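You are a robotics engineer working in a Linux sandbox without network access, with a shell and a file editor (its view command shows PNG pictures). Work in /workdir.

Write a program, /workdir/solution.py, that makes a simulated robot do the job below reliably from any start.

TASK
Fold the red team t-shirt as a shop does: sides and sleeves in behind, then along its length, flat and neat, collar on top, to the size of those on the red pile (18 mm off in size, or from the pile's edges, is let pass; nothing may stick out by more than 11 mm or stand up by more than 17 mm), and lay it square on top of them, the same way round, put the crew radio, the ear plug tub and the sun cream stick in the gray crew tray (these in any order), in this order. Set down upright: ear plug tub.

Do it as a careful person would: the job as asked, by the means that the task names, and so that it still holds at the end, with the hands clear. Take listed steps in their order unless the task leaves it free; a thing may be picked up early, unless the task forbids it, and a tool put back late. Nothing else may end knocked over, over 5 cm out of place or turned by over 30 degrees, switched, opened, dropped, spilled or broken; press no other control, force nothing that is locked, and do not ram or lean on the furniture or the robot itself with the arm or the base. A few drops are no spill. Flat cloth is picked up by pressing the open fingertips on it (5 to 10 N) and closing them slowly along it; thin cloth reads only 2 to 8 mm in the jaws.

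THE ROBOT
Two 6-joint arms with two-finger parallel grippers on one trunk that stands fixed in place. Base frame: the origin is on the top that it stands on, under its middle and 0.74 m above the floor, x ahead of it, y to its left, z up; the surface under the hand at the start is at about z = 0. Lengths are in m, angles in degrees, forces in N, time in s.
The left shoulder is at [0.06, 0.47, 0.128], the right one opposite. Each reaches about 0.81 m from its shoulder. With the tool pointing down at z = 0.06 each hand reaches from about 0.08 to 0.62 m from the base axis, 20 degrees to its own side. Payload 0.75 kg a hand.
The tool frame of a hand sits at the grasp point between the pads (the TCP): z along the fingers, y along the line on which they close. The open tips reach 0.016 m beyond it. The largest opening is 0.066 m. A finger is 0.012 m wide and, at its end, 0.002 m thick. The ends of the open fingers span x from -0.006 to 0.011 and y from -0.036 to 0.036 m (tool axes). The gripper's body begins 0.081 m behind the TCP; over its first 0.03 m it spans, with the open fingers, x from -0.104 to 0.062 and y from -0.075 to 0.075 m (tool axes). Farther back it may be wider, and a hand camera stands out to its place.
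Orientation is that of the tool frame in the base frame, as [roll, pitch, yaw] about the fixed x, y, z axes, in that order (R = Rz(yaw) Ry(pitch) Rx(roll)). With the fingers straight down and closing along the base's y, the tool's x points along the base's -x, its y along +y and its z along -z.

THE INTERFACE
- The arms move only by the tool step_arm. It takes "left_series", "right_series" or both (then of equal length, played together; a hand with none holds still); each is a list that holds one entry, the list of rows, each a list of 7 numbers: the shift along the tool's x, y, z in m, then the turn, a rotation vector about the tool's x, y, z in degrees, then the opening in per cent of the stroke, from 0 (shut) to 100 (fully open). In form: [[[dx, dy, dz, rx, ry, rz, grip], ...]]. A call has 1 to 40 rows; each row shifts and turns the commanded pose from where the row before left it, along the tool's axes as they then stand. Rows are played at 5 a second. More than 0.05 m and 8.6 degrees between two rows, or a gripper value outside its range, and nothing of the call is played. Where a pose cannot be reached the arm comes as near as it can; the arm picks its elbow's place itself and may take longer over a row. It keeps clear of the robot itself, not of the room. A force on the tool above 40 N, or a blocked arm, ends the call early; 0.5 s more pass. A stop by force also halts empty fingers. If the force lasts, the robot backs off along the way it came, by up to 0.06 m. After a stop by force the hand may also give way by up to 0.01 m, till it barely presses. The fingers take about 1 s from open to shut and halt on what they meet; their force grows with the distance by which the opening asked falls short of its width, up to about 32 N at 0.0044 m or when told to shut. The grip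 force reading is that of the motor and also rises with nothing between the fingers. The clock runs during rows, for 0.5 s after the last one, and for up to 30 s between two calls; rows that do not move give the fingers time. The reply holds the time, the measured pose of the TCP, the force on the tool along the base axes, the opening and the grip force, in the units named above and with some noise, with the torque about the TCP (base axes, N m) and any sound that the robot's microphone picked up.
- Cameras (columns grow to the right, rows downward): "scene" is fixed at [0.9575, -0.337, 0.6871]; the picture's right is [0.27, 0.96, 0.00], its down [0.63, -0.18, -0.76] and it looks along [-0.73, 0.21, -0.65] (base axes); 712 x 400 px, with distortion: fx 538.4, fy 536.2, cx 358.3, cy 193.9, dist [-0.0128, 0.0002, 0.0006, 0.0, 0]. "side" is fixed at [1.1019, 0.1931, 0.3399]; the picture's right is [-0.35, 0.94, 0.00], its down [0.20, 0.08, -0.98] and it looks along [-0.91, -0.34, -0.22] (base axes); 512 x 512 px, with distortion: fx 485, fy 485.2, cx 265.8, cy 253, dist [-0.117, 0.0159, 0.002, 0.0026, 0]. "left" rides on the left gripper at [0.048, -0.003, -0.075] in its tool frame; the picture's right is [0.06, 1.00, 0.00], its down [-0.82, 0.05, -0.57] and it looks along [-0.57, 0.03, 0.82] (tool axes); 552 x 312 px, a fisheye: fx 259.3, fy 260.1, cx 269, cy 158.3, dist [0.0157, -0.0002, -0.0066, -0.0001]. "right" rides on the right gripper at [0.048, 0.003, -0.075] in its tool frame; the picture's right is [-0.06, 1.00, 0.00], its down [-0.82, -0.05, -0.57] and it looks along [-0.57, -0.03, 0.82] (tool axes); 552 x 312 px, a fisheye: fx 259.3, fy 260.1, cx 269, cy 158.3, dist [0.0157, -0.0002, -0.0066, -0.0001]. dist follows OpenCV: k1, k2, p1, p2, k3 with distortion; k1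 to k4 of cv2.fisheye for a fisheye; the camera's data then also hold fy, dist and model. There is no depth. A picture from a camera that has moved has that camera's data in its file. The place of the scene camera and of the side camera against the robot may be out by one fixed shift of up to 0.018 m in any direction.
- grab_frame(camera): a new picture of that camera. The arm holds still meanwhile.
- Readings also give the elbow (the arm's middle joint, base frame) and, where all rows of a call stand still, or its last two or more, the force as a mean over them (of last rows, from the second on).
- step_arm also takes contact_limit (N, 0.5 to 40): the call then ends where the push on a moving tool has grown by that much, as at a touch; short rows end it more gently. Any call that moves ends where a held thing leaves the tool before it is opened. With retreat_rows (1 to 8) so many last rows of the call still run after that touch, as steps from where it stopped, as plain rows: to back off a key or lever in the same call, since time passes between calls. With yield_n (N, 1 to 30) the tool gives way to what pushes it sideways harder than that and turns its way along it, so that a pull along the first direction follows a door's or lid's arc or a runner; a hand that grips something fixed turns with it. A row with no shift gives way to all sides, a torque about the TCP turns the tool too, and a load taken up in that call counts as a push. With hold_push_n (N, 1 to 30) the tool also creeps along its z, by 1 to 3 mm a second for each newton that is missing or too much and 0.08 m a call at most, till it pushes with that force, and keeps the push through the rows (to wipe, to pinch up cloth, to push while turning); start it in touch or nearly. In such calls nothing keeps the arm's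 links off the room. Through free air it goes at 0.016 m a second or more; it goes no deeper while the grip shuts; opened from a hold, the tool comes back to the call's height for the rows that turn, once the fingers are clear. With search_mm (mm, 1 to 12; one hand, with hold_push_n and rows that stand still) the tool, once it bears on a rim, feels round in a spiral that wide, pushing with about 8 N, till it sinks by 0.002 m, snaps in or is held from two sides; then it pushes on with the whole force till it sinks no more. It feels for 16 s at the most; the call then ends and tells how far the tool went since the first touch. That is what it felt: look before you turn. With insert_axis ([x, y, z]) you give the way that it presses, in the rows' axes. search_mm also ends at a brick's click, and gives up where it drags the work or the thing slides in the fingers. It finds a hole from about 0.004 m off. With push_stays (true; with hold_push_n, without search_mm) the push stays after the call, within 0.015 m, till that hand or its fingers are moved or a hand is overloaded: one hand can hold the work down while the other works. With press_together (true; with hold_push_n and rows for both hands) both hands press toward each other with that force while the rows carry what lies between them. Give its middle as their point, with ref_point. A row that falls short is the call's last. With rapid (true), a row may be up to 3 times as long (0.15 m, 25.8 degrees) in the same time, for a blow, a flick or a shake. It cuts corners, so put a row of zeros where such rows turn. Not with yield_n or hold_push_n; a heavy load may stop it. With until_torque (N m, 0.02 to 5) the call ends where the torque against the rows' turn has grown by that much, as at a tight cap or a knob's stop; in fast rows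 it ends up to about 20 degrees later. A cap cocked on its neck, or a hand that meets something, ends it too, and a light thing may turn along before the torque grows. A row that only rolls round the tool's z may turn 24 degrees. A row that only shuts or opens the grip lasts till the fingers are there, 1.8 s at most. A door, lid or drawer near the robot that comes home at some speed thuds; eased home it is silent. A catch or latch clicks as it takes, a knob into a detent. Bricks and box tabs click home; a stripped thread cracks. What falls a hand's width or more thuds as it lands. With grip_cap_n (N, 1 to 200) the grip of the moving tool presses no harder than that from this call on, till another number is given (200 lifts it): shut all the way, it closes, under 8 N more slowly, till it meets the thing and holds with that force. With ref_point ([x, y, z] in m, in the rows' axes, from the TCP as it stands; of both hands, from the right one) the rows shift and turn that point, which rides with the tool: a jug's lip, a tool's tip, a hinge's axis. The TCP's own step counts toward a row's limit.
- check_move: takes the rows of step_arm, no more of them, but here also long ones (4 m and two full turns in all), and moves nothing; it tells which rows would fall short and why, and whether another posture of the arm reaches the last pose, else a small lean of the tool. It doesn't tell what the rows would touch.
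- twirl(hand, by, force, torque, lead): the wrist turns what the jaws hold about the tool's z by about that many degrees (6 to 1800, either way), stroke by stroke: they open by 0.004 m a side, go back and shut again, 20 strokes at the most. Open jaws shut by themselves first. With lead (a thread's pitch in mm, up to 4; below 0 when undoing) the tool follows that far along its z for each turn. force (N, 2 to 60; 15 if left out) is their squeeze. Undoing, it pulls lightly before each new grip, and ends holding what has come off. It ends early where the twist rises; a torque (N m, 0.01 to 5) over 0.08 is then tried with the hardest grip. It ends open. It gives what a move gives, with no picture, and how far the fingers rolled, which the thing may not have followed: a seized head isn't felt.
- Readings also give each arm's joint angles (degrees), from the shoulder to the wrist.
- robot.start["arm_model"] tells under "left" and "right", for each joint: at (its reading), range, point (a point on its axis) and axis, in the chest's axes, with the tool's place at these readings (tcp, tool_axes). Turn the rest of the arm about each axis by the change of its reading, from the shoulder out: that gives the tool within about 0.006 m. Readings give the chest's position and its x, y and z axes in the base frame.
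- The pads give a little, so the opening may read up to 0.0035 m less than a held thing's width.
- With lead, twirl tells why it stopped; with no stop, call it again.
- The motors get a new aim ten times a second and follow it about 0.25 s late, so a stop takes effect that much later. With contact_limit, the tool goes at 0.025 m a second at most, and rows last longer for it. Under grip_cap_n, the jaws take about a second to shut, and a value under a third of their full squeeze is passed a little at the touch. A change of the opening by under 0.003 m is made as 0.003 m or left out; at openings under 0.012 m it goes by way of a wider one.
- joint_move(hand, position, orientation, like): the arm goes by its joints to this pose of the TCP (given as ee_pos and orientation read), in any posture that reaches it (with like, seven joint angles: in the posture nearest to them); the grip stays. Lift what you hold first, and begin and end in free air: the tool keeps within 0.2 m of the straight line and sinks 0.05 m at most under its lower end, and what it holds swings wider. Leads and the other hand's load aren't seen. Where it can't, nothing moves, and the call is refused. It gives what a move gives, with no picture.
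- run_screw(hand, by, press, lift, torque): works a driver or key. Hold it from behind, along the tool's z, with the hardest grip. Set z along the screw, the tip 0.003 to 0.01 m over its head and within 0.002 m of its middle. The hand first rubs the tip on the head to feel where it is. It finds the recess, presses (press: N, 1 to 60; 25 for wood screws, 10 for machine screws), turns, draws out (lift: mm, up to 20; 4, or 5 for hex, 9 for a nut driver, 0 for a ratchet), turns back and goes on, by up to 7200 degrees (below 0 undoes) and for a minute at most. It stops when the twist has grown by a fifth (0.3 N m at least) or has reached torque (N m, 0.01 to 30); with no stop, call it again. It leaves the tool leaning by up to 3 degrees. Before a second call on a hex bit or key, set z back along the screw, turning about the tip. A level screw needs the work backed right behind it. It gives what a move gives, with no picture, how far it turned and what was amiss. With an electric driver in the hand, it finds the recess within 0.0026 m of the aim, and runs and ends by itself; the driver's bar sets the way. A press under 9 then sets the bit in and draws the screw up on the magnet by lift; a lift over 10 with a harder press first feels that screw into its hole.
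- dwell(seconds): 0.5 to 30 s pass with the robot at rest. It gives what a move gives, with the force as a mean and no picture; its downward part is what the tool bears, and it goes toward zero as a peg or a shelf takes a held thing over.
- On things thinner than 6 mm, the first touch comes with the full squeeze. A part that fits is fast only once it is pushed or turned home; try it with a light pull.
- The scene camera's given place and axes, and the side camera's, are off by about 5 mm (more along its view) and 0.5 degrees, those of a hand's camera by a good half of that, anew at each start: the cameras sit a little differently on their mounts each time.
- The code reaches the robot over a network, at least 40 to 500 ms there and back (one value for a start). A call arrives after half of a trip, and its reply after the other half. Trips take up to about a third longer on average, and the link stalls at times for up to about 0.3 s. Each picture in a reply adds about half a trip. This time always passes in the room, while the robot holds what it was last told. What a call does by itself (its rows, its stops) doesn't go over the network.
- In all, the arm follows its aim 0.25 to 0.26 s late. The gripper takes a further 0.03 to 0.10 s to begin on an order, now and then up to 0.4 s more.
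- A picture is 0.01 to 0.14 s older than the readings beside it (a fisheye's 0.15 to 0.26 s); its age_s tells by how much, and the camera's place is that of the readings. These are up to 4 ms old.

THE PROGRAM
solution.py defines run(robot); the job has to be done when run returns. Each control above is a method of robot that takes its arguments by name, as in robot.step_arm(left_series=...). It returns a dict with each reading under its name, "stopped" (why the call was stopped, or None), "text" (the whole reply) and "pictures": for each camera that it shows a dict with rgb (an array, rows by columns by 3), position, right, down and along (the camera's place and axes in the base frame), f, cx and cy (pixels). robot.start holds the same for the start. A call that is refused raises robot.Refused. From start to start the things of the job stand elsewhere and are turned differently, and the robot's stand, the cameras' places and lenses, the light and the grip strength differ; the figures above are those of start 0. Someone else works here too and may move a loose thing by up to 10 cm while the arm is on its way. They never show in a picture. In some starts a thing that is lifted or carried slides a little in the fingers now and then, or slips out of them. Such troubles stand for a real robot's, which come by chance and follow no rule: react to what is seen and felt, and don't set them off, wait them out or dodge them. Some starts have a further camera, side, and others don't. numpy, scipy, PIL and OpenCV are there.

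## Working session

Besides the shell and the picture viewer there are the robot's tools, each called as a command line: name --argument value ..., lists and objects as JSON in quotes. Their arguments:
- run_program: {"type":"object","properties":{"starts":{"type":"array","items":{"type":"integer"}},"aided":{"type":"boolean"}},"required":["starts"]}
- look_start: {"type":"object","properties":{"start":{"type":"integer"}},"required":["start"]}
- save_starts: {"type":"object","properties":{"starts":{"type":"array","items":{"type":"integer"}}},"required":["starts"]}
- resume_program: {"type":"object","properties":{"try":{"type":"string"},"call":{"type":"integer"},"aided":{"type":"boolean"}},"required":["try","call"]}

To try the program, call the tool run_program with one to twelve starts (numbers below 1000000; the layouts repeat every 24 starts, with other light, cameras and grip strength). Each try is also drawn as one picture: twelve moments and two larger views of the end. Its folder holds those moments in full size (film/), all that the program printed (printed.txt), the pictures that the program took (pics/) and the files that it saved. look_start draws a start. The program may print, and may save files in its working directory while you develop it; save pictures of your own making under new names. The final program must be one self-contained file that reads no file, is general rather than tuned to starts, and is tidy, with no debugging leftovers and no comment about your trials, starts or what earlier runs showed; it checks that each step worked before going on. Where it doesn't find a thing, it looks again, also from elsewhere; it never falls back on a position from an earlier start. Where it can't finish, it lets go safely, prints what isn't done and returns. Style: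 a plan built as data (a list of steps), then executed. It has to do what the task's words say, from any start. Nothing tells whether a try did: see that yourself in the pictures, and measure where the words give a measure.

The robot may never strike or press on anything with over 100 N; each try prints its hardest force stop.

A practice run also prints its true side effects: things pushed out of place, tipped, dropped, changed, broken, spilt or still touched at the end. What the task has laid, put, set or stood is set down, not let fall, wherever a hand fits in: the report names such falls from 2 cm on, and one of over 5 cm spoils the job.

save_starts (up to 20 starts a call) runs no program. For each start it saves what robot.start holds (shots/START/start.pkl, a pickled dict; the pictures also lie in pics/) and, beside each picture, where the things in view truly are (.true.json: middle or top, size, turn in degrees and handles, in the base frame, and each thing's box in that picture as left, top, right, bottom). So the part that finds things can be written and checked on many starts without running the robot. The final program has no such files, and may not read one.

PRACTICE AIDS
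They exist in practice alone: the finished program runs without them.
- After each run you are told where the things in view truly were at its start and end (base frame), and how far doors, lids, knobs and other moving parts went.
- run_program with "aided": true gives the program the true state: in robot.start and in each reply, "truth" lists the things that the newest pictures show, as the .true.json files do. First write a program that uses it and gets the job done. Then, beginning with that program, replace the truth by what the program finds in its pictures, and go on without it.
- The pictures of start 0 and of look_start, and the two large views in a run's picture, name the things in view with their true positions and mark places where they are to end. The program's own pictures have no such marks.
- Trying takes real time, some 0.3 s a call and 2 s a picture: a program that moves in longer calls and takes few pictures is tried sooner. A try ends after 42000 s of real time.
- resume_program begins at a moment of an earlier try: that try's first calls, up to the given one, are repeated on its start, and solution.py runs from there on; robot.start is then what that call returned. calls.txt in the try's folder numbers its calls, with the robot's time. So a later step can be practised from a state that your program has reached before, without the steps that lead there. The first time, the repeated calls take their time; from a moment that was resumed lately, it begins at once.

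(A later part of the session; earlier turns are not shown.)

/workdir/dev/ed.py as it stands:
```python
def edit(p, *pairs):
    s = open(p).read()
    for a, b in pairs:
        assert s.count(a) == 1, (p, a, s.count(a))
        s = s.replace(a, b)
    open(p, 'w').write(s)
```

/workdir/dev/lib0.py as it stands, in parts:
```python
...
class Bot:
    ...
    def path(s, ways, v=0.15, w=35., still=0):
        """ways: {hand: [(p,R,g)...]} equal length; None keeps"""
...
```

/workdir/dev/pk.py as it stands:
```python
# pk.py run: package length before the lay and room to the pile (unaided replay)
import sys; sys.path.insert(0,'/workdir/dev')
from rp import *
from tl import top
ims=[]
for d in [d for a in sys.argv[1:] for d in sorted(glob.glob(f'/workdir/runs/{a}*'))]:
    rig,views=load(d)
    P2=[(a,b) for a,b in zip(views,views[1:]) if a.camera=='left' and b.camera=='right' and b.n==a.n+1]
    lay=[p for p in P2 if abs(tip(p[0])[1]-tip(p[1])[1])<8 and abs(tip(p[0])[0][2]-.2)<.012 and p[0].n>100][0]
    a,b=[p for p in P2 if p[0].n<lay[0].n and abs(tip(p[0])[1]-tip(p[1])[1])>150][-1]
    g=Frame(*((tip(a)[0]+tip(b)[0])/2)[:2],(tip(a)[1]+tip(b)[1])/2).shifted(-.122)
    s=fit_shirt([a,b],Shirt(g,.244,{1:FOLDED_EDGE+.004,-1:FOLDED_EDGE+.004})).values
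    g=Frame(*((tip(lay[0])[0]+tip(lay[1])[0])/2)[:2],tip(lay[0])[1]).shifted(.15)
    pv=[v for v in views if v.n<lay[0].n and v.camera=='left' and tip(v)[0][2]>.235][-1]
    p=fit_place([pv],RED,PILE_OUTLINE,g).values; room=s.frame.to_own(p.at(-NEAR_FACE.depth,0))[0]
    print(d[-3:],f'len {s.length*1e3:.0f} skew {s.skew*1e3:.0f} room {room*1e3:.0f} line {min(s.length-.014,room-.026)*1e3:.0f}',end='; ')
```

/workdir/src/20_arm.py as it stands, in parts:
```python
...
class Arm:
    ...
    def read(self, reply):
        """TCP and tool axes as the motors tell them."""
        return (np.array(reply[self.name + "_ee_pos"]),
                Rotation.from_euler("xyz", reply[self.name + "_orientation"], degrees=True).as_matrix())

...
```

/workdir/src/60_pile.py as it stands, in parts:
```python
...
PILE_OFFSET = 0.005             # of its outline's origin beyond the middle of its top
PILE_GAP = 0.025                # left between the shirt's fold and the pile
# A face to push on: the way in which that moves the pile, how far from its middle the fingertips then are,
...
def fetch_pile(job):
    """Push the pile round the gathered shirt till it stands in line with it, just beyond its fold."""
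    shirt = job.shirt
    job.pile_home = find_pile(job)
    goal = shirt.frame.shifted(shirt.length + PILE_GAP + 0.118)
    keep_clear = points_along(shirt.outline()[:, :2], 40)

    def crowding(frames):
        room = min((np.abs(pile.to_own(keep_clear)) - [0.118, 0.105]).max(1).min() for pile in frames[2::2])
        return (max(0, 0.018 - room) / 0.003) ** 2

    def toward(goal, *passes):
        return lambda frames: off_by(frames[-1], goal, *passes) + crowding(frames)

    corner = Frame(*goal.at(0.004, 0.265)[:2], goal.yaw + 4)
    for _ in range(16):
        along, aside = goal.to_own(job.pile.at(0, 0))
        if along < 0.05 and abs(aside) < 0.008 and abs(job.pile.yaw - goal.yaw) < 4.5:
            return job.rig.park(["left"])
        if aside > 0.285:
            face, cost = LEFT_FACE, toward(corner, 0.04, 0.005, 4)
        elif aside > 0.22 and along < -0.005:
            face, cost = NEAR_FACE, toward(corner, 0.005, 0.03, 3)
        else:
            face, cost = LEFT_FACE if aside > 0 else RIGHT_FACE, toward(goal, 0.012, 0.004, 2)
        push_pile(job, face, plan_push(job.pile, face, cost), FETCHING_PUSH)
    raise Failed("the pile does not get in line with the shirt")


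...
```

```bash
cd /workdir && export OMP_NUM_THREADS=1 && sed -i 's/tip(p\[1\])\[1\])>150\]/tip(p[1])[1])>150 and tip(p[0])[0][2]>.21]/' dev/pk.py && python3 dev/pk.py 132; echo; python3 - <<'EOF'
# aided logs: package length before lay vs true hem-neck after the lay
import glob,re,numpy as np
R=[]
for d in sorted(glob.glob('/workdir/runs/12[34]_*')+glob.glob('/workdir/runs/07[2-6]_*')+glob.glob('/workdir/runs/112_*')):
    try: T=open(d+'/log.txt').read()
    except: continue
    S=dict((s.split()[0],s) for s in T.split('== ')[1:])
    def tru(s):
        m=re.findall(r'TRUE shirt corners .* own (\[\[.*\]\]) neck (\[.*?\])',s)[-1]; o,n=np.array(eval(m[0])),np.array(eval(m[1])); return n[0]-o[:2,0].mean()
    try:
        ln=int(re.findall(r'shirt fit .* len (\d+)',S['length'])[-1]); x0=int(re.findall(r'shirt fit +\((-?\d+)',S['length'])[-1]); px=int(re.findall(r'-> pile \((\d+)',S['fetch'])[-1])
        R.append((int(d[-12:-9]),ln,px-122-x0,tru(S['length']),tru(S['lay'])))
    except Exception as e: pass
R=np.array(R,float); print(len(R),R.mean(0).round(1),R.std(0).round(1)); line=np.minimum(R[:,1]-14,R[:,2]-26)
print('corr after~(len,line,before)',[round(np.corrcoef(x,R[:,4])[0,1],2) for x in (R[:,1],line,R[:,3])],'slope len',np.polyfit(R[:,1],R[:,4],1).round(2),'line',np.polyfit(line,R[:,4],1).round(2))
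m=R[:,0]>120; print('mid2',sorted(R[m,4].round()))
EOF
```

```text
516 len 236 skew -1 room 257 line 222; 517 len 239 skew -4 room 278 line 225; 518 len 243 skew -5 room 258 line 229; 519 len 239 skew -1 room 259 line 225; 520 len 240 skew -1 room 256 line 226; 521 len 235 skew -0 room 259 line 221; 522 len 251 skew 0 room 302 line 237; 523 len 242 skew -8 room 285 line 228; 524 len 238 skew -3 room 265 line 224; 525 len 239 skew -5 room 246 line 220; 526 len 243 skew 0 room 283 line 229; 527 len 238 skew -1 room 266 line 224; 
84 [  93.7  241.6  268.9 -175.9    6.8] [22.8  3.  11.3  5.5 20.8]
corr after~(len,line,before) [np.float64(-0.16), np.float64(0.02), np.float64(0.05)] slope len [ -1.14 282.49] line [  0.14 -25.1 ]
mid2 [np.float64(0.0), np.float64(3.0), np.float64(4.0), np.float64(5.0), np.float64(9.0), np.float64(10.0), np.float64(10.0), np.float64(10.0), np.float64(10.0), np.float64(11.0), np.float64(12.0), np.float64(12.0), np.float64(12.0), np.float64(14.0), np.float64(14.0), np.float64(15.0), np.float64(16.0), np.float64(16.0), np.float64(16.0), np.float64(16.0), np.float64(20.0), np.float64(22.0), np.float64(24.0), np.float64(34.0)]
```

```bash
cd /workdir && python3 - <<'EOF'
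import glob,re,numpy as np
R=[]
for d in sorted(glob.glob('/workdir/runs/12[34]_*')+glob.glob('/workdir/runs/07[2-6]_*')+glob.glob('/workdir/runs/112_*')+glob.glob('/workdir/runs/106_*')):
    try:
        T=open(d+'/log.txt').read(); S=dict((s.split()[0],s) for s in T.split('== ')[1:])
        m=re.findall(r'TRUE shirt corners .* own (\[\[.*\]\]) neck (\[.*?\])',S['lay'])[-1]; o,n=np.array(eval(m[0])),np.array(eval(m[1]))
        ln=int(re.findall(r'shirt fit .* len (\d+)',S['length'])[-1]); x0=int(re.findall(r'shirt fit +\((-?\d+)',S['length'])[-1]); px=int(re.findall(r'-> pile \((\d+)',S['fetch'])[-1])
        R.append((px-122-x0-ln,round(n[0]-o[:2,0].mean()),d[-12:].replace('_start','/'),S['fetch'].count('PUSH')))
    except Exception as e: pass
R.sort(); print(len(R),' '.join(f'{g}:{x}({d},{p}p)' for g,x,d,p in R[:14])); print('big diff',[(g,x,d) for g,x,d,p in R if x>24]); print('gap pct',np.percentile([r[0] for r in R],[5,25,50,75,95]))
EOF
sed -n '/^def fetch_pile/,/^def /p' src/60_pile.py | sed -n 24,32p
```

```text
96 6:-172(075/178,6p) 8:6(074/178,6p) 8:34(124/178,6p) 12:24(123/278,6p) 13:-8(072/189,6p) 14:16(124/278,6p) 15:0(112/171,6p) 15:10(074/174,6p) 16:16(124/213,6p) 17:4(074/170,5p) 17:5(072/180,6p) 17:5(074/176,7p) 17:9(123/146,6p) 17:10(123/156,6p)
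big diff [(8, 34, '124/178')]
gap pct [13.75 19.   26.5  36.   45.  ]
        else:
            face, cost = LEFT_FACE if aside > 0 else RIGHT_FACE, toward(goal, 0.012, 0.004, 2)
        push_pile(job, face, plan_push(job.pile, face, cost), FETCHING_PUSH)
    raise Failed("the pile does not get in line with the shirt")


# The fold's way onto the pile, one point a row: along the pile from its middle, and the height.
# A flatter climb shoves the pile's top shirt along, and a steeper one lets the side folds fall open.
LAYING_STROKE = [(-0.152, 0.035), (-0.143, 0.062), (-0.128, 0.098), (-0.108, 0.14), (-0.083, 0.19), (-0.06, 0.237),
```

```bash
cd /workdir && export OMP_NUM_THREADS=1 && python3 - <<'EOF'
import sys; sys.path.insert(0,'/workdir/dev')
from ed import edit
edit('/workdir/src/60_pile.py',('PILE_GAP = 0.025 ','PILE_GAP = 0.031 '),('max(0, 0.018 - room)','max(0, PILE_GAP - 0.007 - room)'),('if along < 0.05 and','if along < 0.045 and'))
EOF
grep -n "PILE_GAP" src/*.py | cut -c1-120; head -c 1500 dev/dry.py
```

```text
src/60_pile.py:8:PILE_GAP = 0.031                # left between the shirt's fold and the pile
src/60_pile.py:143:    goal = shirt.frame.shifted(shirt.length + PILE_GAP + 0.118)
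src/60_pile.py:148:        return (max(0, PILE_GAP - 0.007 - room) / 0.003) ** 2
import glob, json, sys, os
exec(''.join(open(f).read() for f in sorted(glob.glob('/workdir/src/[0-9]*.py'))))
np.set_printoptions(linewidth=200, suppress=True, precision=3)
LIM = np.array([(-175, 175), (-104, 70), (2, 178), (-175, 175), (-105, 126), (-175, 175)])
def layout(s):
    T = sum((json.load(open(f))['things'] for f in glob.glob(f'/workdir/shots/{s}/pics/*.true.json')), [])
    sh = [t for t in T if t['name'] == 'red team t-shirt'][0]; p = max((t for t in T if 'folded' in t['name']), key=lambda t: t['centre'][2], default={'centre': {0: (.33,.53), 3: (.40,.48), 7: (.45,.5), 9: (.37,.53), 11: (.4,.5), 14: (.35,.42), 21: (.36,.52)}.get(s), 'yaw': {0: 117, 9: 72}.get(s, 95)})
    return Frame(sh['own_corners'][0][0] - SHIRT_LENGTH, sh['centre'][1], 0), Frame(*p['centre'][:2], p['yaw'] - 90), T
class Dry(Rig):
    def __init__(s):
        s.arms = {n: Arm(n) for n in HANDS}; s.log = []
        for a in s.arms.values(): a.pose = a.rest_pose; a.aim_guessed = False
    def where(s, h): p = s.arms[h].pose; return p._replace(tip=p.tip)
    def width(s, h): return 0.006
    def jump(s, h, p): s.arms[h].pose = p
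    def look(s, c): return None
    def play(s, rows, **o):
        for h, poses in rows.items():
            a = s.arms[h]
            for p in poses:
                r = a.within_reach(p); q = a.joints_for(r); s.log.append((h, q, np.linalg.norm(turn_of(r.axes.T @ p.axes)), r)); a.pose = r
def find_shirt(job, expected): job.shirt = expected; return expected
def find_pil
```

```bash
cd /workdir && export OMP_NUM_THREADS=1 && timeout 500 python3 dev/dry.py > /tmp/dry.txt 2>&1; wc /tmp/dry.txt; grep -ci "fail\|error" /tmp/dry.txt; tail -5 /tmp/dry.txt | cut -c1-220; cat src/[0-9]*.py > solution.py && python3 -m py_compile solution.py && cp solution.py dev/final_133.py && cp -r src src_old13
```

```text
  72  216 5611 /tmp/dry.txt
0
    fetch(0.38,0.47,13)(0.42,0.36,11)(0.43,0.31,5)(0.48,0.31,4)(0.48,0.19,2)(0.47,0.07,0)(0.47,0.05,0); 
    return(0.45,0.18,5)(0.44,0.21,6)(0.40,0.39,10)(0.38,0.47,13)
23 x0 0.127 y 0.10 pile(0.429,0.519,15) pkg(0.080,0.045); 
    fetch(0.43,0.52,15)(0.46,0.40,10)(0.47,0.31,4)(0.48,0.31,4)(0.48,0.19,2)(0.47,0.07,0)(0.47,0.05,0); 
    return(0.45,0.18,5)(0.44,0.21,6)(0.44,0.40,3)(0.43,0.52,14)
```

run_program --starts '[528,529,530,531,532,533,534,535,536,537,538,539]'

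```text
start 528: the program ran to its end; ended at 469 s after 250 calls; force stops 0; side effects: none; picture: runs/133_start528/film.png
truly, at the start (base frame, m): red team t-shirt middle [0.321, 0.1, 0.002], its own corners (two of the hem, then the upper outer ends) [[0.581, -0.082, 0.002], [0.581, 0.282, 0.003], [0.194, 0.374, 0.003], [0.194, -0.174, 0.003]], the middle of its top edge [0.097, 0.1, 0.002], 100% lying open; crew radio middle [0.506, -0.208, 0.015], turned 96.0 degrees; gray crew tray top [0.335, -0.3, 0.004], turned 90.0 degrees; ear plug tub middle [0.49, -0.286, 0.023], turned 103.0 degrees; sun cream stick middle [0.475, -0.392, 0.035], turned 111.0 degrees; folded team t-shirt middle [0.342, 0.545, 0.031], turned 118.0 degrees; folded team t-shirt middle [0.346, 0.542, 0.01], turned 116.0 degrees; gray crew tray middle [0.335, -0.3, 0.015], turned 90.0 degrees
truly, at the end (base frame, m): red team t-shirt middle [0.334, 0.545, 0.051], its own corners (two of the hem, then the upper outer ends) [[0.254, 0.452, 0.04], [0.207, 0.519, 0.036], [0.332, 0.465, 0.055], [0.278, 0.568, 0.051]], the middle of its top edge [0.233, 0.492, 0.042], 28% lying open; crew radio middle [0.318, -0.269, 0.019], turned 90.0 degrees; gray crew tray top [0.335, -0.3, 0.004], turned 90.0 degrees; ear plug tub middle [0.376, -0.344, 0.027], turned 113.0 degrees; sun cream stick middle [0.29, -0.349, 0.039], turned 121.0 degrees; gray crew tray middle [0.335, -0.3, 0.015], turned 90.0 degrees; folded team t-shirt middle [0.35, 0.549, 0.031], turned 118.0 degrees; folded team t-shirt middle [0.34, 0.544, 0.01], turned 118.0 degrees

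start 529: the program ran to its end; ended at 426 s after 244 calls; force stops 0; side effects: none; picture: runs/133_start529/film.png
truly, at the start (base frame, m): red team t-shirt middle [0.321, 0.05, 0.002], its own corners (two of the hem, then the upper outer ends) [[0.581, -0.132, 0.002], [0.581, 0.232, 0.003], [0.194, 0.324, 0.003], [0.194, -0.224, 0.003]], the middle of its top edge [0.097, 0.05, 0.002], 100% lying open; crew radio middle [0.417, -0.208, 0.015], turned 77.0 degrees; gray crew tray top [0.335, -0.35, 0.004], turned 90.0 degrees; ear plug tub middle [0.501, -0.335, 0.023], turned 73.0 degrees; sun cream stick middle [0.539, -0.415, 0.035], turned 76.0 degrees; folded team t-shirt middle [0.359, 0.49, 0.031], turned 91.0 degrees; folded team t-shirt middle [0.362, 0.486, 0.01], turned 89.0 degrees; gray crew tray middle [0.335, -0.35, 0.015], turned 90.0 degrees
truly, at the end (base frame, m): red team t-shirt middle [0.367, 0.502, 0.053], its own corners (two of the hem, then the upper outer ends) [[0.24, 0.448, 0.036], [0.248, 0.538, 0.047], [0.332, 0.452, 0.054], [0.316, 0.547, 0.051]], the middle of its top edge [0.253, 0.518, 0.048], 26% lying open; crew radio middle [0.318, -0.319, 0.019], turned 90.0 degrees; gray crew tray top [0.335, -0.35, 0.004], turned 90.0 degrees; ear plug tub middle [0.375, -0.395, 0.027], turned 62.0 degrees; sun cream stick middle [0.288, -0.397, 0.039], turned 97.0 degrees; folded team t-shirt middle [0.376, 0.495, 0.031], turned 91.0 degrees; gray crew tray middle [0.335, -0.35, 0.015], turned 90.0 degrees; folded team t-shirt middle [0.364, 0.492, 0.01], turned 92.0 degrees

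start 530: the program ran to its end; ended at 498 s after 239 calls; force stops 0; side effects: none; picture: runs/133_start530/film.png
truly, at the start (base frame, m): red team t-shirt middle [0.321, 0.0, 0.002], its own corners (two of the hem, then the upper outer ends) [[0.581, -0.182, 0.002], [0.581, 0.182, 0.003], [0.194, 0.274, 0.003], [0.194, -0.274, 0.003]], the middle of its top edge [0.097, 0.0, 0.002], 100% lying open; crew radio middle [0.384, -0.236, 0.015], turned 80.0 degrees; gray crew tray top [0.335, -0.4, 0.004], turned 90.0 degrees; ear plug tub middle [0.477, -0.397, 0.023], turned 66.0 degrees; sun cream stick middle [0.53, -0.316, 0.035], turned 85.0 degrees; gray crew tray middle [0.335, -0.4, 0.015], turned 90.0 degrees
truly, at the end (base frame, m): red team t-shirt middle [0.422, 0.409, 0.052], its own corners (two of the hem, then the upper outer ends) [[0.295, 0.371, 0.052], [0.295, 0.461, 0.05], [0.392, 0.336, 0.055], [0.39, 0.471, 0.051]], the middle of its top edge [0.311, 0.426, 0.048], 27% lying open; crew radio middle [0.318, -0.371, 0.019], turned 91.0 degrees; gray crew tray top [0.335, -0.4, 0.004], turned 90.0 degrees; ear plug tub middle [0.375, -0.445, 0.027], turned 107.0 degrees; sun cream stick middle [0.288, -0.449, 0.039], turned 96.0 degrees; folded team t-shirt middle [0.41, 0.404, 0.031], turned 90.0 degrees; folded team t-shirt middle [0.408, 0.404, 0.01], turned 88.0 degrees; gray crew tray middle [0.335, -0.4, 0.015], turned 90.0 degrees

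start 531: the program ran to its end; ended at 429 s after 256 calls; force stops 0; side effects: none; picture: runs/133_start531/film.png
truly, at the start (base frame, m): red team t-shirt middle [0.321, 0.1, 0.002], its own corners (two of the hem, then the upper outer ends) [[0.581, -0.082, 0.002], [0.581, 0.282, 0.003], [0.194, 0.374, 0.003], [0.194, -0.174, 0.003]], the middle of its top edge [0.097, 0.1, 0.002], 100% lying open; crew radio middle [0.499, -0.222, 0.015], turned 85.0 degrees; gray crew tray top [0.335, -0.3, 0.004], turned 90.0 degrees; ear plug tub middle [0.527, -0.3, 0.023], turned 117.0 degrees; sun cream stick middle [0.49, -0.369, 0.035], turned 118.0 degrees; folded team t-shirt middle [0.407, 0.472, 0.031], turned 89.0 degrees; folded team t-shirt middle [0.41, 0.47, 0.01], turned 86.0 degrees; gray crew tray middle [0.335, -0.3, 0.015], turned 90.0 degrees
truly, at the end (base frame, m): red team t-shirt middle [0.416, 0.476, 0.052], its own corners (two of the hem, then the upper outer ends) [[0.293, 0.42, 0.052], [0.285, 0.521, 0.05], [0.379, 0.408, 0.055], [0.376, 0.538, 0.051]], the middle of its top edge [0.303, 0.485, 0.048], 29% lying open; crew radio middle [0.317, -0.265, 0.019], turned 90.0 degrees; gray crew tray top [0.335, -0.3, 0.004], turned 90.0 degrees; ear plug tub middle [0.374, -0.342, 0.027], turned 56.0 degrees; sun cream stick middle [0.287, -0.346, 0.039], turned 122.0 degrees; folded team t-shirt middle [0.406, 0.473, 0.031], turned 93.0 degrees; gray crew tray middle [0.335, -0.3, 0.015], turned 90.0 degrees; folded team t-shirt middle [0.402, 0.472, 0.01], turned 91.0 degrees
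sun cream stick: it has slid in the fingers; trying again

start 532: the program ran to its end; ended at 443 s after 245 calls; force stops 0; side effects: none; picture: runs/133_start532/film.png
truly, at the start (base frame, m): red team t-shirt middle [0.321, 0.05, 0.002], its own corners (two of the hem, then the upper outer ends) [[0.581, -0.132, 0.002], [0.581, 0.232, 0.003], [0.194, 0.324, 0.003], [0.194, -0.224, 0.003]], the middle of its top edge [0.097, 0.05, 0.002], 100% lying open; crew radio middle [0.504, -0.226, 0.015], turned 84.0 degrees; gray crew tray top [0.335, -0.35, 0.004], turned 90.0 degrees; ear plug tub middle [0.504, -0.359, 0.023], turned 110.0 degrees; sun cream stick middle [0.48, -0.448, 0.035], turned 98.0 degrees; folded team t-shirt middle [0.397, 0.485, 0.031], turned 78.0 degrees; folded team t-shirt middle [0.399, 0.486, 0.01], turned 75.0 degrees; gray crew tray middle [0.335, -0.35, 0.015], turned 90.0 degrees
truly, at the end (base frame, m): red team t-shirt middle [0.409, 0.488, 0.052], its own corners (two of the hem, then the upper outer ends) [[0.286, 0.455, 0.05], [0.291, 0.547, 0.05], [0.36, 0.439, 0.054], [0.379, 0.562, 0.052]], the middle of its top edge [0.292, 0.511, 0.05], 27% lying open; crew radio middle [0.321, -0.318, 0.019], turned 90.0 degrees; gray crew tray top [0.335, -0.35, 0.004], turned 90.0 degrees; ear plug tub middle [0.378, -0.393, 0.027], turned 150.0 degrees; sun cream stick middle [0.289, -0.398, 0.039], turned 108.0 degrees; gray crew tray middle [0.335, -0.35, 0.015], turned 90.0 degrees; folded team t-shirt middle [0.399, 0.497, 0.031], turned 79.0 degrees; folded team t-shirt middle [0.398, 0.505, 0.01], turned 78.0 degrees

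start 533: the program ran to its end; ended at 513 s after 253 calls; force stops 0; side effects: none; picture: runs/133_start533/film.png
truly, at the start (base frame, m): red team t-shirt middle [0.321, 0.05, 0.002], its own corners (two of the hem, then the upper outer ends) [[0.581, -0.132, 0.002], [0.581, 0.232, 0.003], [0.194, 0.324, 0.003], [0.194, -0.224, 0.003]], the middle of its top edge [0.097, 0.05, 0.002], 100% lying open; crew radio middle [0.503, -0.244, 0.015], turned 109.0 degrees; gray crew tray top [0.335, -0.35, 0.004], turned 90.0 degrees; ear plug tub middle [0.556, -0.337, 0.023], turned 82.0 degrees; sun cream stick middle [0.512, -0.41, 0.035], turned 86.0 degrees; folded team t-shirt middle [0.386, 0.475, 0.031], turned 94.0 degrees; folded team t-shirt middle [0.386, 0.469, 0.01], turned 92.0 degrees; gray crew tray middle [0.335, -0.35, 0.015], turned 90.0 degrees
truly, at the end (base frame, m): red team t-shirt middle [0.398, 0.479, 0.052], its own corners (two of the hem, then the upper outer ends) [[0.285, 0.394, 0.049], [0.265, 0.49, 0.054], [0.369, 0.411, 0.056], [0.356, 0.536, 0.051]], the middle of its top edge [0.286, 0.469, 0.051], 28% lying open; crew radio middle [0.318, -0.319, 0.019], turned 90.0 degrees; gray crew tray top [0.335, -0.35, 0.004], turned 90.0 degrees; ear plug tub middle [0.378, -0.395, 0.027], turned 122.0 degrees; sun cream stick middle [0.291, -0.399, 0.039], turned 96.0 degrees; folded team t-shirt middle [0.382, 0.478, 0.031], turned 97.0 degrees; gray crew tray middle [0.335, -0.35, 0.015], turned 90.0 degrees; folded team t-shirt middle [0.378, 0.471, 0.01], turned 97.0 degrees

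start 534: the program ran to its end; ended at 537 s after 256 calls; force stops 0; side effects: none; picture: runs/133_start534/film.png
truly, at the start (base frame, m): red team t-shirt middle [0.321, 0.05, 0.002], its own corners (two of the hem, then the upper outer ends) [[0.581, -0.132, 0.002], [0.581, 0.232, 0.003], [0.194, 0.324, 0.003], [0.194, -0.224, 0.003]], the middle of its top edge [0.097, 0.05, 0.002], 100% lying open; crew radio middle [0.505, -0.224, 0.015], turned 74.0 degrees; gray crew tray top [0.335, -0.35, 0.004], turned 90.0 degrees; ear plug tub middle [0.508, -0.324, 0.023], turned 78.0 degrees; sun cream stick middle [0.516, -0.421, 0.035], turned 109.0 degrees; gray crew tray middle [0.335, -0.35, 0.015], turned 90.0 degrees
truly, at the end (base frame, m): red team t-shirt middle [0.326, 0.496, 0.052], its own corners (two of the hem, then the upper outer ends) [[0.242, 0.391, 0.051], [0.189, 0.467, 0.044], [0.318, 0.418, 0.055], [0.264, 0.531, 0.051]], the middle of its top edge [0.232, 0.439, 0.048], 28% lying open; crew radio middle [0.32, -0.319, 0.019], turned 90.0 degrees; gray crew tray top [0.335, -0.35, 0.004], turned 90.0 degrees; ear plug tub middle [0.376, -0.395, 0.027], turned 67.0 degrees; sun cream stick middle [0.289, -0.398, 0.039], turned 119.0 degrees; folded team t-shirt middle [0.322, 0.493, 0.031], turned 120.0 degrees; folded team t-shirt middle [0.32, 0.493, 0.01], turned 118.0 degrees; gray crew tray middle [0.335, -0.35, 0.015], turned 90.0 degrees

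start 535: the program ran to its end; ended at 529 s after 254 calls; force stops 0; side effects: none; picture: runs/133_start535/film.png
truly, at the start (base frame, m): red team t-shirt middle [0.371, 0.05, 0.002], its own corners (two of the hem, then the upper outer ends) [[0.631, -0.132, 0.002], [0.631, 0.232, 0.003], [0.244, 0.324, 0.003], [0.244, -0.224, 0.003]], the middle of its top edge [0.147, 0.05, 0.002], 100% lying open; crew radio middle [0.572, -0.248, 0.015], turned 88.0 degrees; gray crew tray top [0.385, -0.35, 0.004], turned 90.0 degrees; ear plug tub middle [0.521, -0.332, 0.023], turned 91.0 degrees; sun cream stick middle [0.578, -0.406, 0.035], turned 102.0 degrees; folded team t-shirt middle [0.373, 0.471, 0.031], turned 110.0 degrees; folded team t-shirt middle [0.375, 0.464, 0.01], turned 108.0 degrees; gray crew tray middle [0.385, -0.35, 0.015], turned 90.0 degrees
truly, at the end (base frame, m): red team t-shirt middle [0.389, 0.482, 0.052], its own corners (two of the hem, then the upper outer ends) [[0.303, 0.394, 0.051], [0.27, 0.463, 0.051], [0.369, 0.415, 0.063], [0.323, 0.512, 0.051]], the middle of its top edge [0.275, 0.445, 0.051], 28% lying open; crew radio middle [0.369, -0.319, 0.019], turned 90.0 degrees; gray crew tray top [0.385, -0.35, 0.004], turned 90.0 degrees; ear plug tub middle [0.427, -0.396, 0.027], turned 130.0 degrees; sun cream stick middle [0.336, -0.4, 0.039], turned 164.0 degrees; folded team t-shirt middle [0.376, 0.477, 0.031], turned 112.0 degrees; folded team t-shirt middle [0.375, 0.476, 0.01], turned 110.0 degrees; gray crew tray middle [0.385, -0.35, 0.015], turned 90.0 degrees

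start 536: the program ran to its end; ended at 549 s after 258 calls; force stops 0; side effects: none; picture: runs/133_start536/film.png
truly, at the start (base frame, m): red team t-shirt middle [0.321, 0.05, 0.002], its own corners (two of the hem, then the upper outer ends) [[0.581, -0.132, 0.002], [0.581, 0.232, 0.003], [0.194, 0.324, 0.003], [0.194, -0.224, 0.003]], the middle of its top edge [0.097, 0.05, 0.002], 100% lying open; crew radio middle [0.502, -0.259, 0.015], turned 82.0 degrees; gray crew tray top [0.335, -0.35, 0.004], turned 90.0 degrees; ear plug tub middle [0.541, -0.353, 0.023], turned 69.0 degrees; sun cream stick middle [0.482, -0.428, 0.035], turned 88.0 degrees; gray crew tray middle [0.335, -0.35, 0.015], turned 90.0 degrees
truly, at the end (base frame, m): red team t-shirt middle [0.368, 0.479, 0.052], its own corners (two of the hem, then the upper outer ends) [[0.24, 0.468, 0.046], [0.261, 0.558, 0.043], [0.309, 0.422, 0.055], [0.341, 0.543, 0.051]], the middle of its top edge [0.258, 0.513, 0.049], 27% lying open; crew radio middle [0.319, -0.318, 0.019], turned 91.0 degrees; gray crew tray top [0.335, -0.35, 0.004], turned 90.0 degrees; ear plug tub middle [0.375, -0.395, 0.027], turned 31.0 degrees; sun cream stick middle [0.289, -0.398, 0.039], turned 99.0 degrees; folded team t-shirt middle [0.373, 0.473, 0.031], turned 75.0 degrees; folded team t-shirt middle [0.363, 0.48, 0.01], turned 75.0 degrees; gray crew tray middle [0.335, -0.35, 0.015], turned 90.0 degrees

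start 537: the program ran to its end; ended at 544 s after 261 calls; force stops 0; side effects: none; picture: runs/133_start537/film.png
truly, at the start (base frame, m): red team t-shirt middle [0.371, 0.1, 0.002], its own corners (two of the hem, then the upper outer ends) [[0.631, -0.082, 0.002], [0.631, 0.282, 0.003], [0.244, 0.374, 0.003], [0.244, -0.174, 0.003]], the middle of its top edge [0.147, 0.1, 0.002], 100% lying open; crew radio middle [0.572, -0.193, 0.015], turned 92.0 degrees; gray crew tray top [0.385, -0.3, 0.004], turned 90.0 degrees; ear plug tub middle [0.528, -0.337, 0.023], turned 80.0 degrees; sun cream stick middle [0.548, -0.406, 0.035], turned 70.0 degrees; gray crew tray middle [0.385, -0.3, 0.015], turned 90.0 degrees
truly, at the end (base frame, m): red team t-shirt middle [0.368, 0.532, 0.052], its own corners (two of the hem, then the upper outer ends) [[0.235, 0.502, 0.048], [0.26, 0.594, 0.051], [0.311, 0.485, 0.058], [0.344, 0.602, 0.051]], the middle of its top edge [0.253, 0.563, 0.05], 27% lying open; crew radio middle [0.368, -0.268, 0.019], turned 90.0 degrees; gray crew tray top [0.385, -0.3, 0.004], turned 90.0 degrees; ear plug tub middle [0.427, -0.343, 0.027], turned 69.0 degrees; sun cream stick middle [0.338, -0.348, 0.039], turned 121.0 degrees; folded team t-shirt middle [0.359, 0.532, 0.031], turned 80.0 degrees; gray crew tray middle [0.385, -0.3, 0.015], turned 90.0 degrees; folded team t-shirt middle [0.357, 0.541, 0.01], turned 80.0 degrees

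start 538: the program ran to its end; ended at 397 s after 233 calls; force stops 0; side effects: none; picture: runs/133_start538/film.png
truly, at the start (base frame, m): red team t-shirt middle [0.321, 0.05, 0.002], its own corners (two of the hem, then the upper outer ends) [[0.581, -0.132, 0.002], [0.581, 0.232, 0.003], [0.194, 0.324, 0.003], [0.194, -0.224, 0.003]], the middle of its top edge [0.097, 0.05, 0.002], 100% lying open; crew radio middle [0.517, -0.218, 0.015], turned 97.0 degrees; gray crew tray top [0.335, -0.35, 0.004], turned 90.0 degrees; ear plug tub middle [0.475, -0.324, 0.023], turned 108.0 degrees; sun cream stick middle [0.548, -0.419, 0.035], turned 105.0 degrees; folded team t-shirt middle [0.397, 0.475, 0.031], turned 108.0 degrees; folded team t-shirt middle [0.399, 0.465, 0.01], turned 105.0 degrees; gray crew tray middle [0.335, -0.35, 0.015], turned 90.0 degrees
truly, at the end (base frame, m): red team t-shirt middle [0.405, 0.482, 0.052], its own corners (two of the hem, then the upper outer ends) [[0.31, 0.405, 0.051], [0.277, 0.487, 0.048], [0.374, 0.416, 0.056], [0.349, 0.522, 0.051]], the middle of its top edge [0.288, 0.456, 0.049], 28% lying open; crew radio middle [0.319, -0.322, 0.019], turned 90.0 degrees; gray crew tray top [0.335, -0.35, 0.004], turned 90.0 degrees; ear plug tub middle [0.377, -0.396, 0.027], turned 98.0 degrees; sun cream stick middle [0.289, -0.4, 0.039], turned 116.0 degrees; folded team t-shirt middle [0.399, 0.479, 0.031], turned 108.0 degrees; gray crew tray middle [0.335, -0.35, 0.015], turned 90.0 degrees; folded team t-shirt middle [0.396, 0.473, 0.01], turned 107.0 degrees

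start 539: the program ran to its end; ended at 489 s after 240 calls; force stops 0; side effects: none; picture: runs/133_start539/film.png
truly, at the start (base frame, m): red team t-shirt middle [0.321, 0.1, 0.002], its own corners (two of the hem, then the upper outer ends) [[0.581, -0.082, 0.002], [0.581, 0.282, 0.003], [0.194, 0.374, 0.003], [0.194, -0.174, 0.003]], the middle of its top edge [0.097, 0.1, 0.002], 100% lying open; crew radio middle [0.523, -0.219, 0.015], turned 91.0 degrees; gray crew tray top [0.335, -0.3, 0.004], turned 90.0 degrees; ear plug tub middle [0.53, -0.288, 0.023], turned 92.0 degrees; sun cream stick middle [0.504, -0.351, 0.035], turned 94.0 degrees; gray crew tray middle [0.335, -0.3, 0.015], turned 90.0 degrees
truly, at the end (base frame, m): red team t-shirt middle [0.429, 0.5, 0.052], its own corners (two of the hem, then the upper outer ends) [[0.308, 0.453, 0.051], [0.293, 0.533, 0.052], [0.403, 0.427, 0.055], [0.393, 0.557, 0.051]], the middle of its top edge [0.315, 0.497, 0.048], 27% lying open; crew radio middle [0.32, -0.268, 0.019], turned 90.0 degrees; gray crew tray top [0.335, -0.3, 0.004], turned 90.0 degrees; ear plug tub middle [0.375, -0.343, 0.027], turned 33.0 degrees; sun cream stick middle [0.289, -0.346, 0.039], turned 95.0 degrees; gray crew tray middle [0.335, -0.3, 0.015], turned 90.0 degrees; folded team t-shirt middle [0.417, 0.497, 0.031], turned 96.0 degrees; folded team t-shirt middle [0.412, 0.493, 0.01], turned 95.0 degrees
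```

```bash
cd /workdir; export OMP_NUM_THREADS=1; cmp solution.py dev/final_133.py && echo same; python3 dev/fu.py 133; python3 dev/so.py 133; python3 dev/pk.py 133
```

```text
same
133/528 lay w213 | L[108,107,106] R[106,105,101] w214 fit u[-134,118] v[-105,108] seen 0.87
133/529 lay w220 | L[115,109,101] R[104,102,100] w219 fit u[-134,126] v[-102,113] seen 0.90
133/530 lay w221 | L[117,108,99] R[106,101,95] w223 fit u[-134,119] v[-104,116] seen 0.95
133/531 lay w221 | L[109,107,100] R[111,109,101] w220 fit u[-137,114] v[-105,109] seen 0.86
133/532 lay w227 | L[104,104,98] R[124,114,102] w228 fit u[-134,119] v[-108,103] seen 0.90
133/533 lay w226 | L[105,105,101] R[121,116,100] w226 fit u[-136,124] v[-106,103] seen 0.83
133/534 lay w214 | L[105,104,98] R[108,104,98] w213 fit u[-135,114] v[-108,106] seen 0.91
133/535 lay w218 | L[106,106,100] R[112,108,101] w218 fit u[-135,122] v[-106,104] seen 0.92
133/536 lay w220 | L[117,112,103] R[103,101,101] w220 fit u[-135,118] v[-101,118] seen 0.93
133/537 lay w214 | L[108,104,98] R[108,102,95] w216 fit u[-135,117] v[-100,106] seen 0.93
133/538 lay w215 | L[107,105,102] R[110,108,103] w217 fit u[-134,114] v[-108,106] seen 0.94
133/539 lay w211 | L[109,105,99] R[105,102,98] w214 fit u[-135,118] v[-101,109] seen 0.93
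133/528 size 248x215 fill 0.90 beyond median edge: near,far,left,right [12, 3, 2, 7]
133/529 size 248x215 fill 0.89 beyond median edge: near,far,left,right [12, 3, 11, 5]
133/530 size 249x214 fill 0.91 beyond median edge: near,far,left,right [6, 1, 8, 6]
133/531 size 251x220 fill 0.90 beyond median edge: near,far,left,right [7, 2, 7, 6]
133/532 size 253x217 fill 0.87 beyond median edge: near,far,left,right [11, 3, 4, 14]
133/533 size 254x219 fill 0.89 beyond median edge: near,far,left,right [7, 5, 6, 11]
133/534 size 251x217 fill 0.88 beyond median edge: near,far,left,right [10, 1, 10, 8]
133/535 size 255x215 fill 0.88 beyond median edge: near,far,left,right [9, 3, 7, 8]
133/536 size 254x212 fill 0.89 beyond median edge: near,far,left,right [16, 3, 3, 6]
133/537 size 256x219 fill 0.86 beyond median edge: near,far,left,right [14, 2, 12, 12]
133/538 size 257x218 fill 0.89 beyond median edge: near,far,left,right [15, 2, 7, 7]
133/539 size 249x210 fill 0.92 beyond median edge: near,far,left,right [6, 7, 3, 6]
528 len 241 skew -1 room 273 line 227; 529 len 240 skew 5 room 270 line 226; 530 len 236 skew -1 room 257 line 222; 531 len 236 skew -2 room 259 line 222; 532 len 243 skew -5 room 272 line 229; 533 len 243 skew -9 room 269 line 229; 534 len 240 skew -4 room 266 line 226; 535 len 245 skew -1 room 292 line 231; 536 len 244 skew -3 room 290 line 230; 537 len 243 skew -1 room 269 line 229; 538 len 244 skew -3 room 266 line 230; 539 len 238 skew -3 room 273 line 224; 
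```

```bash
cd /workdir; wc -l solution.py src/*.py
```

```text
  1487 solution.py
    27 src/00_head.py
    81 src/10_geometry.py
   205 src/20_arm.py
   206 src/30_vision.py
   162 src/40_calibrate.py
   160 src/50_fold.py
   240 src/60_pile.py
   339 src/70_tray.py
    34 src/80_plan.py
    33 src/90_run.py
  2974 total
```

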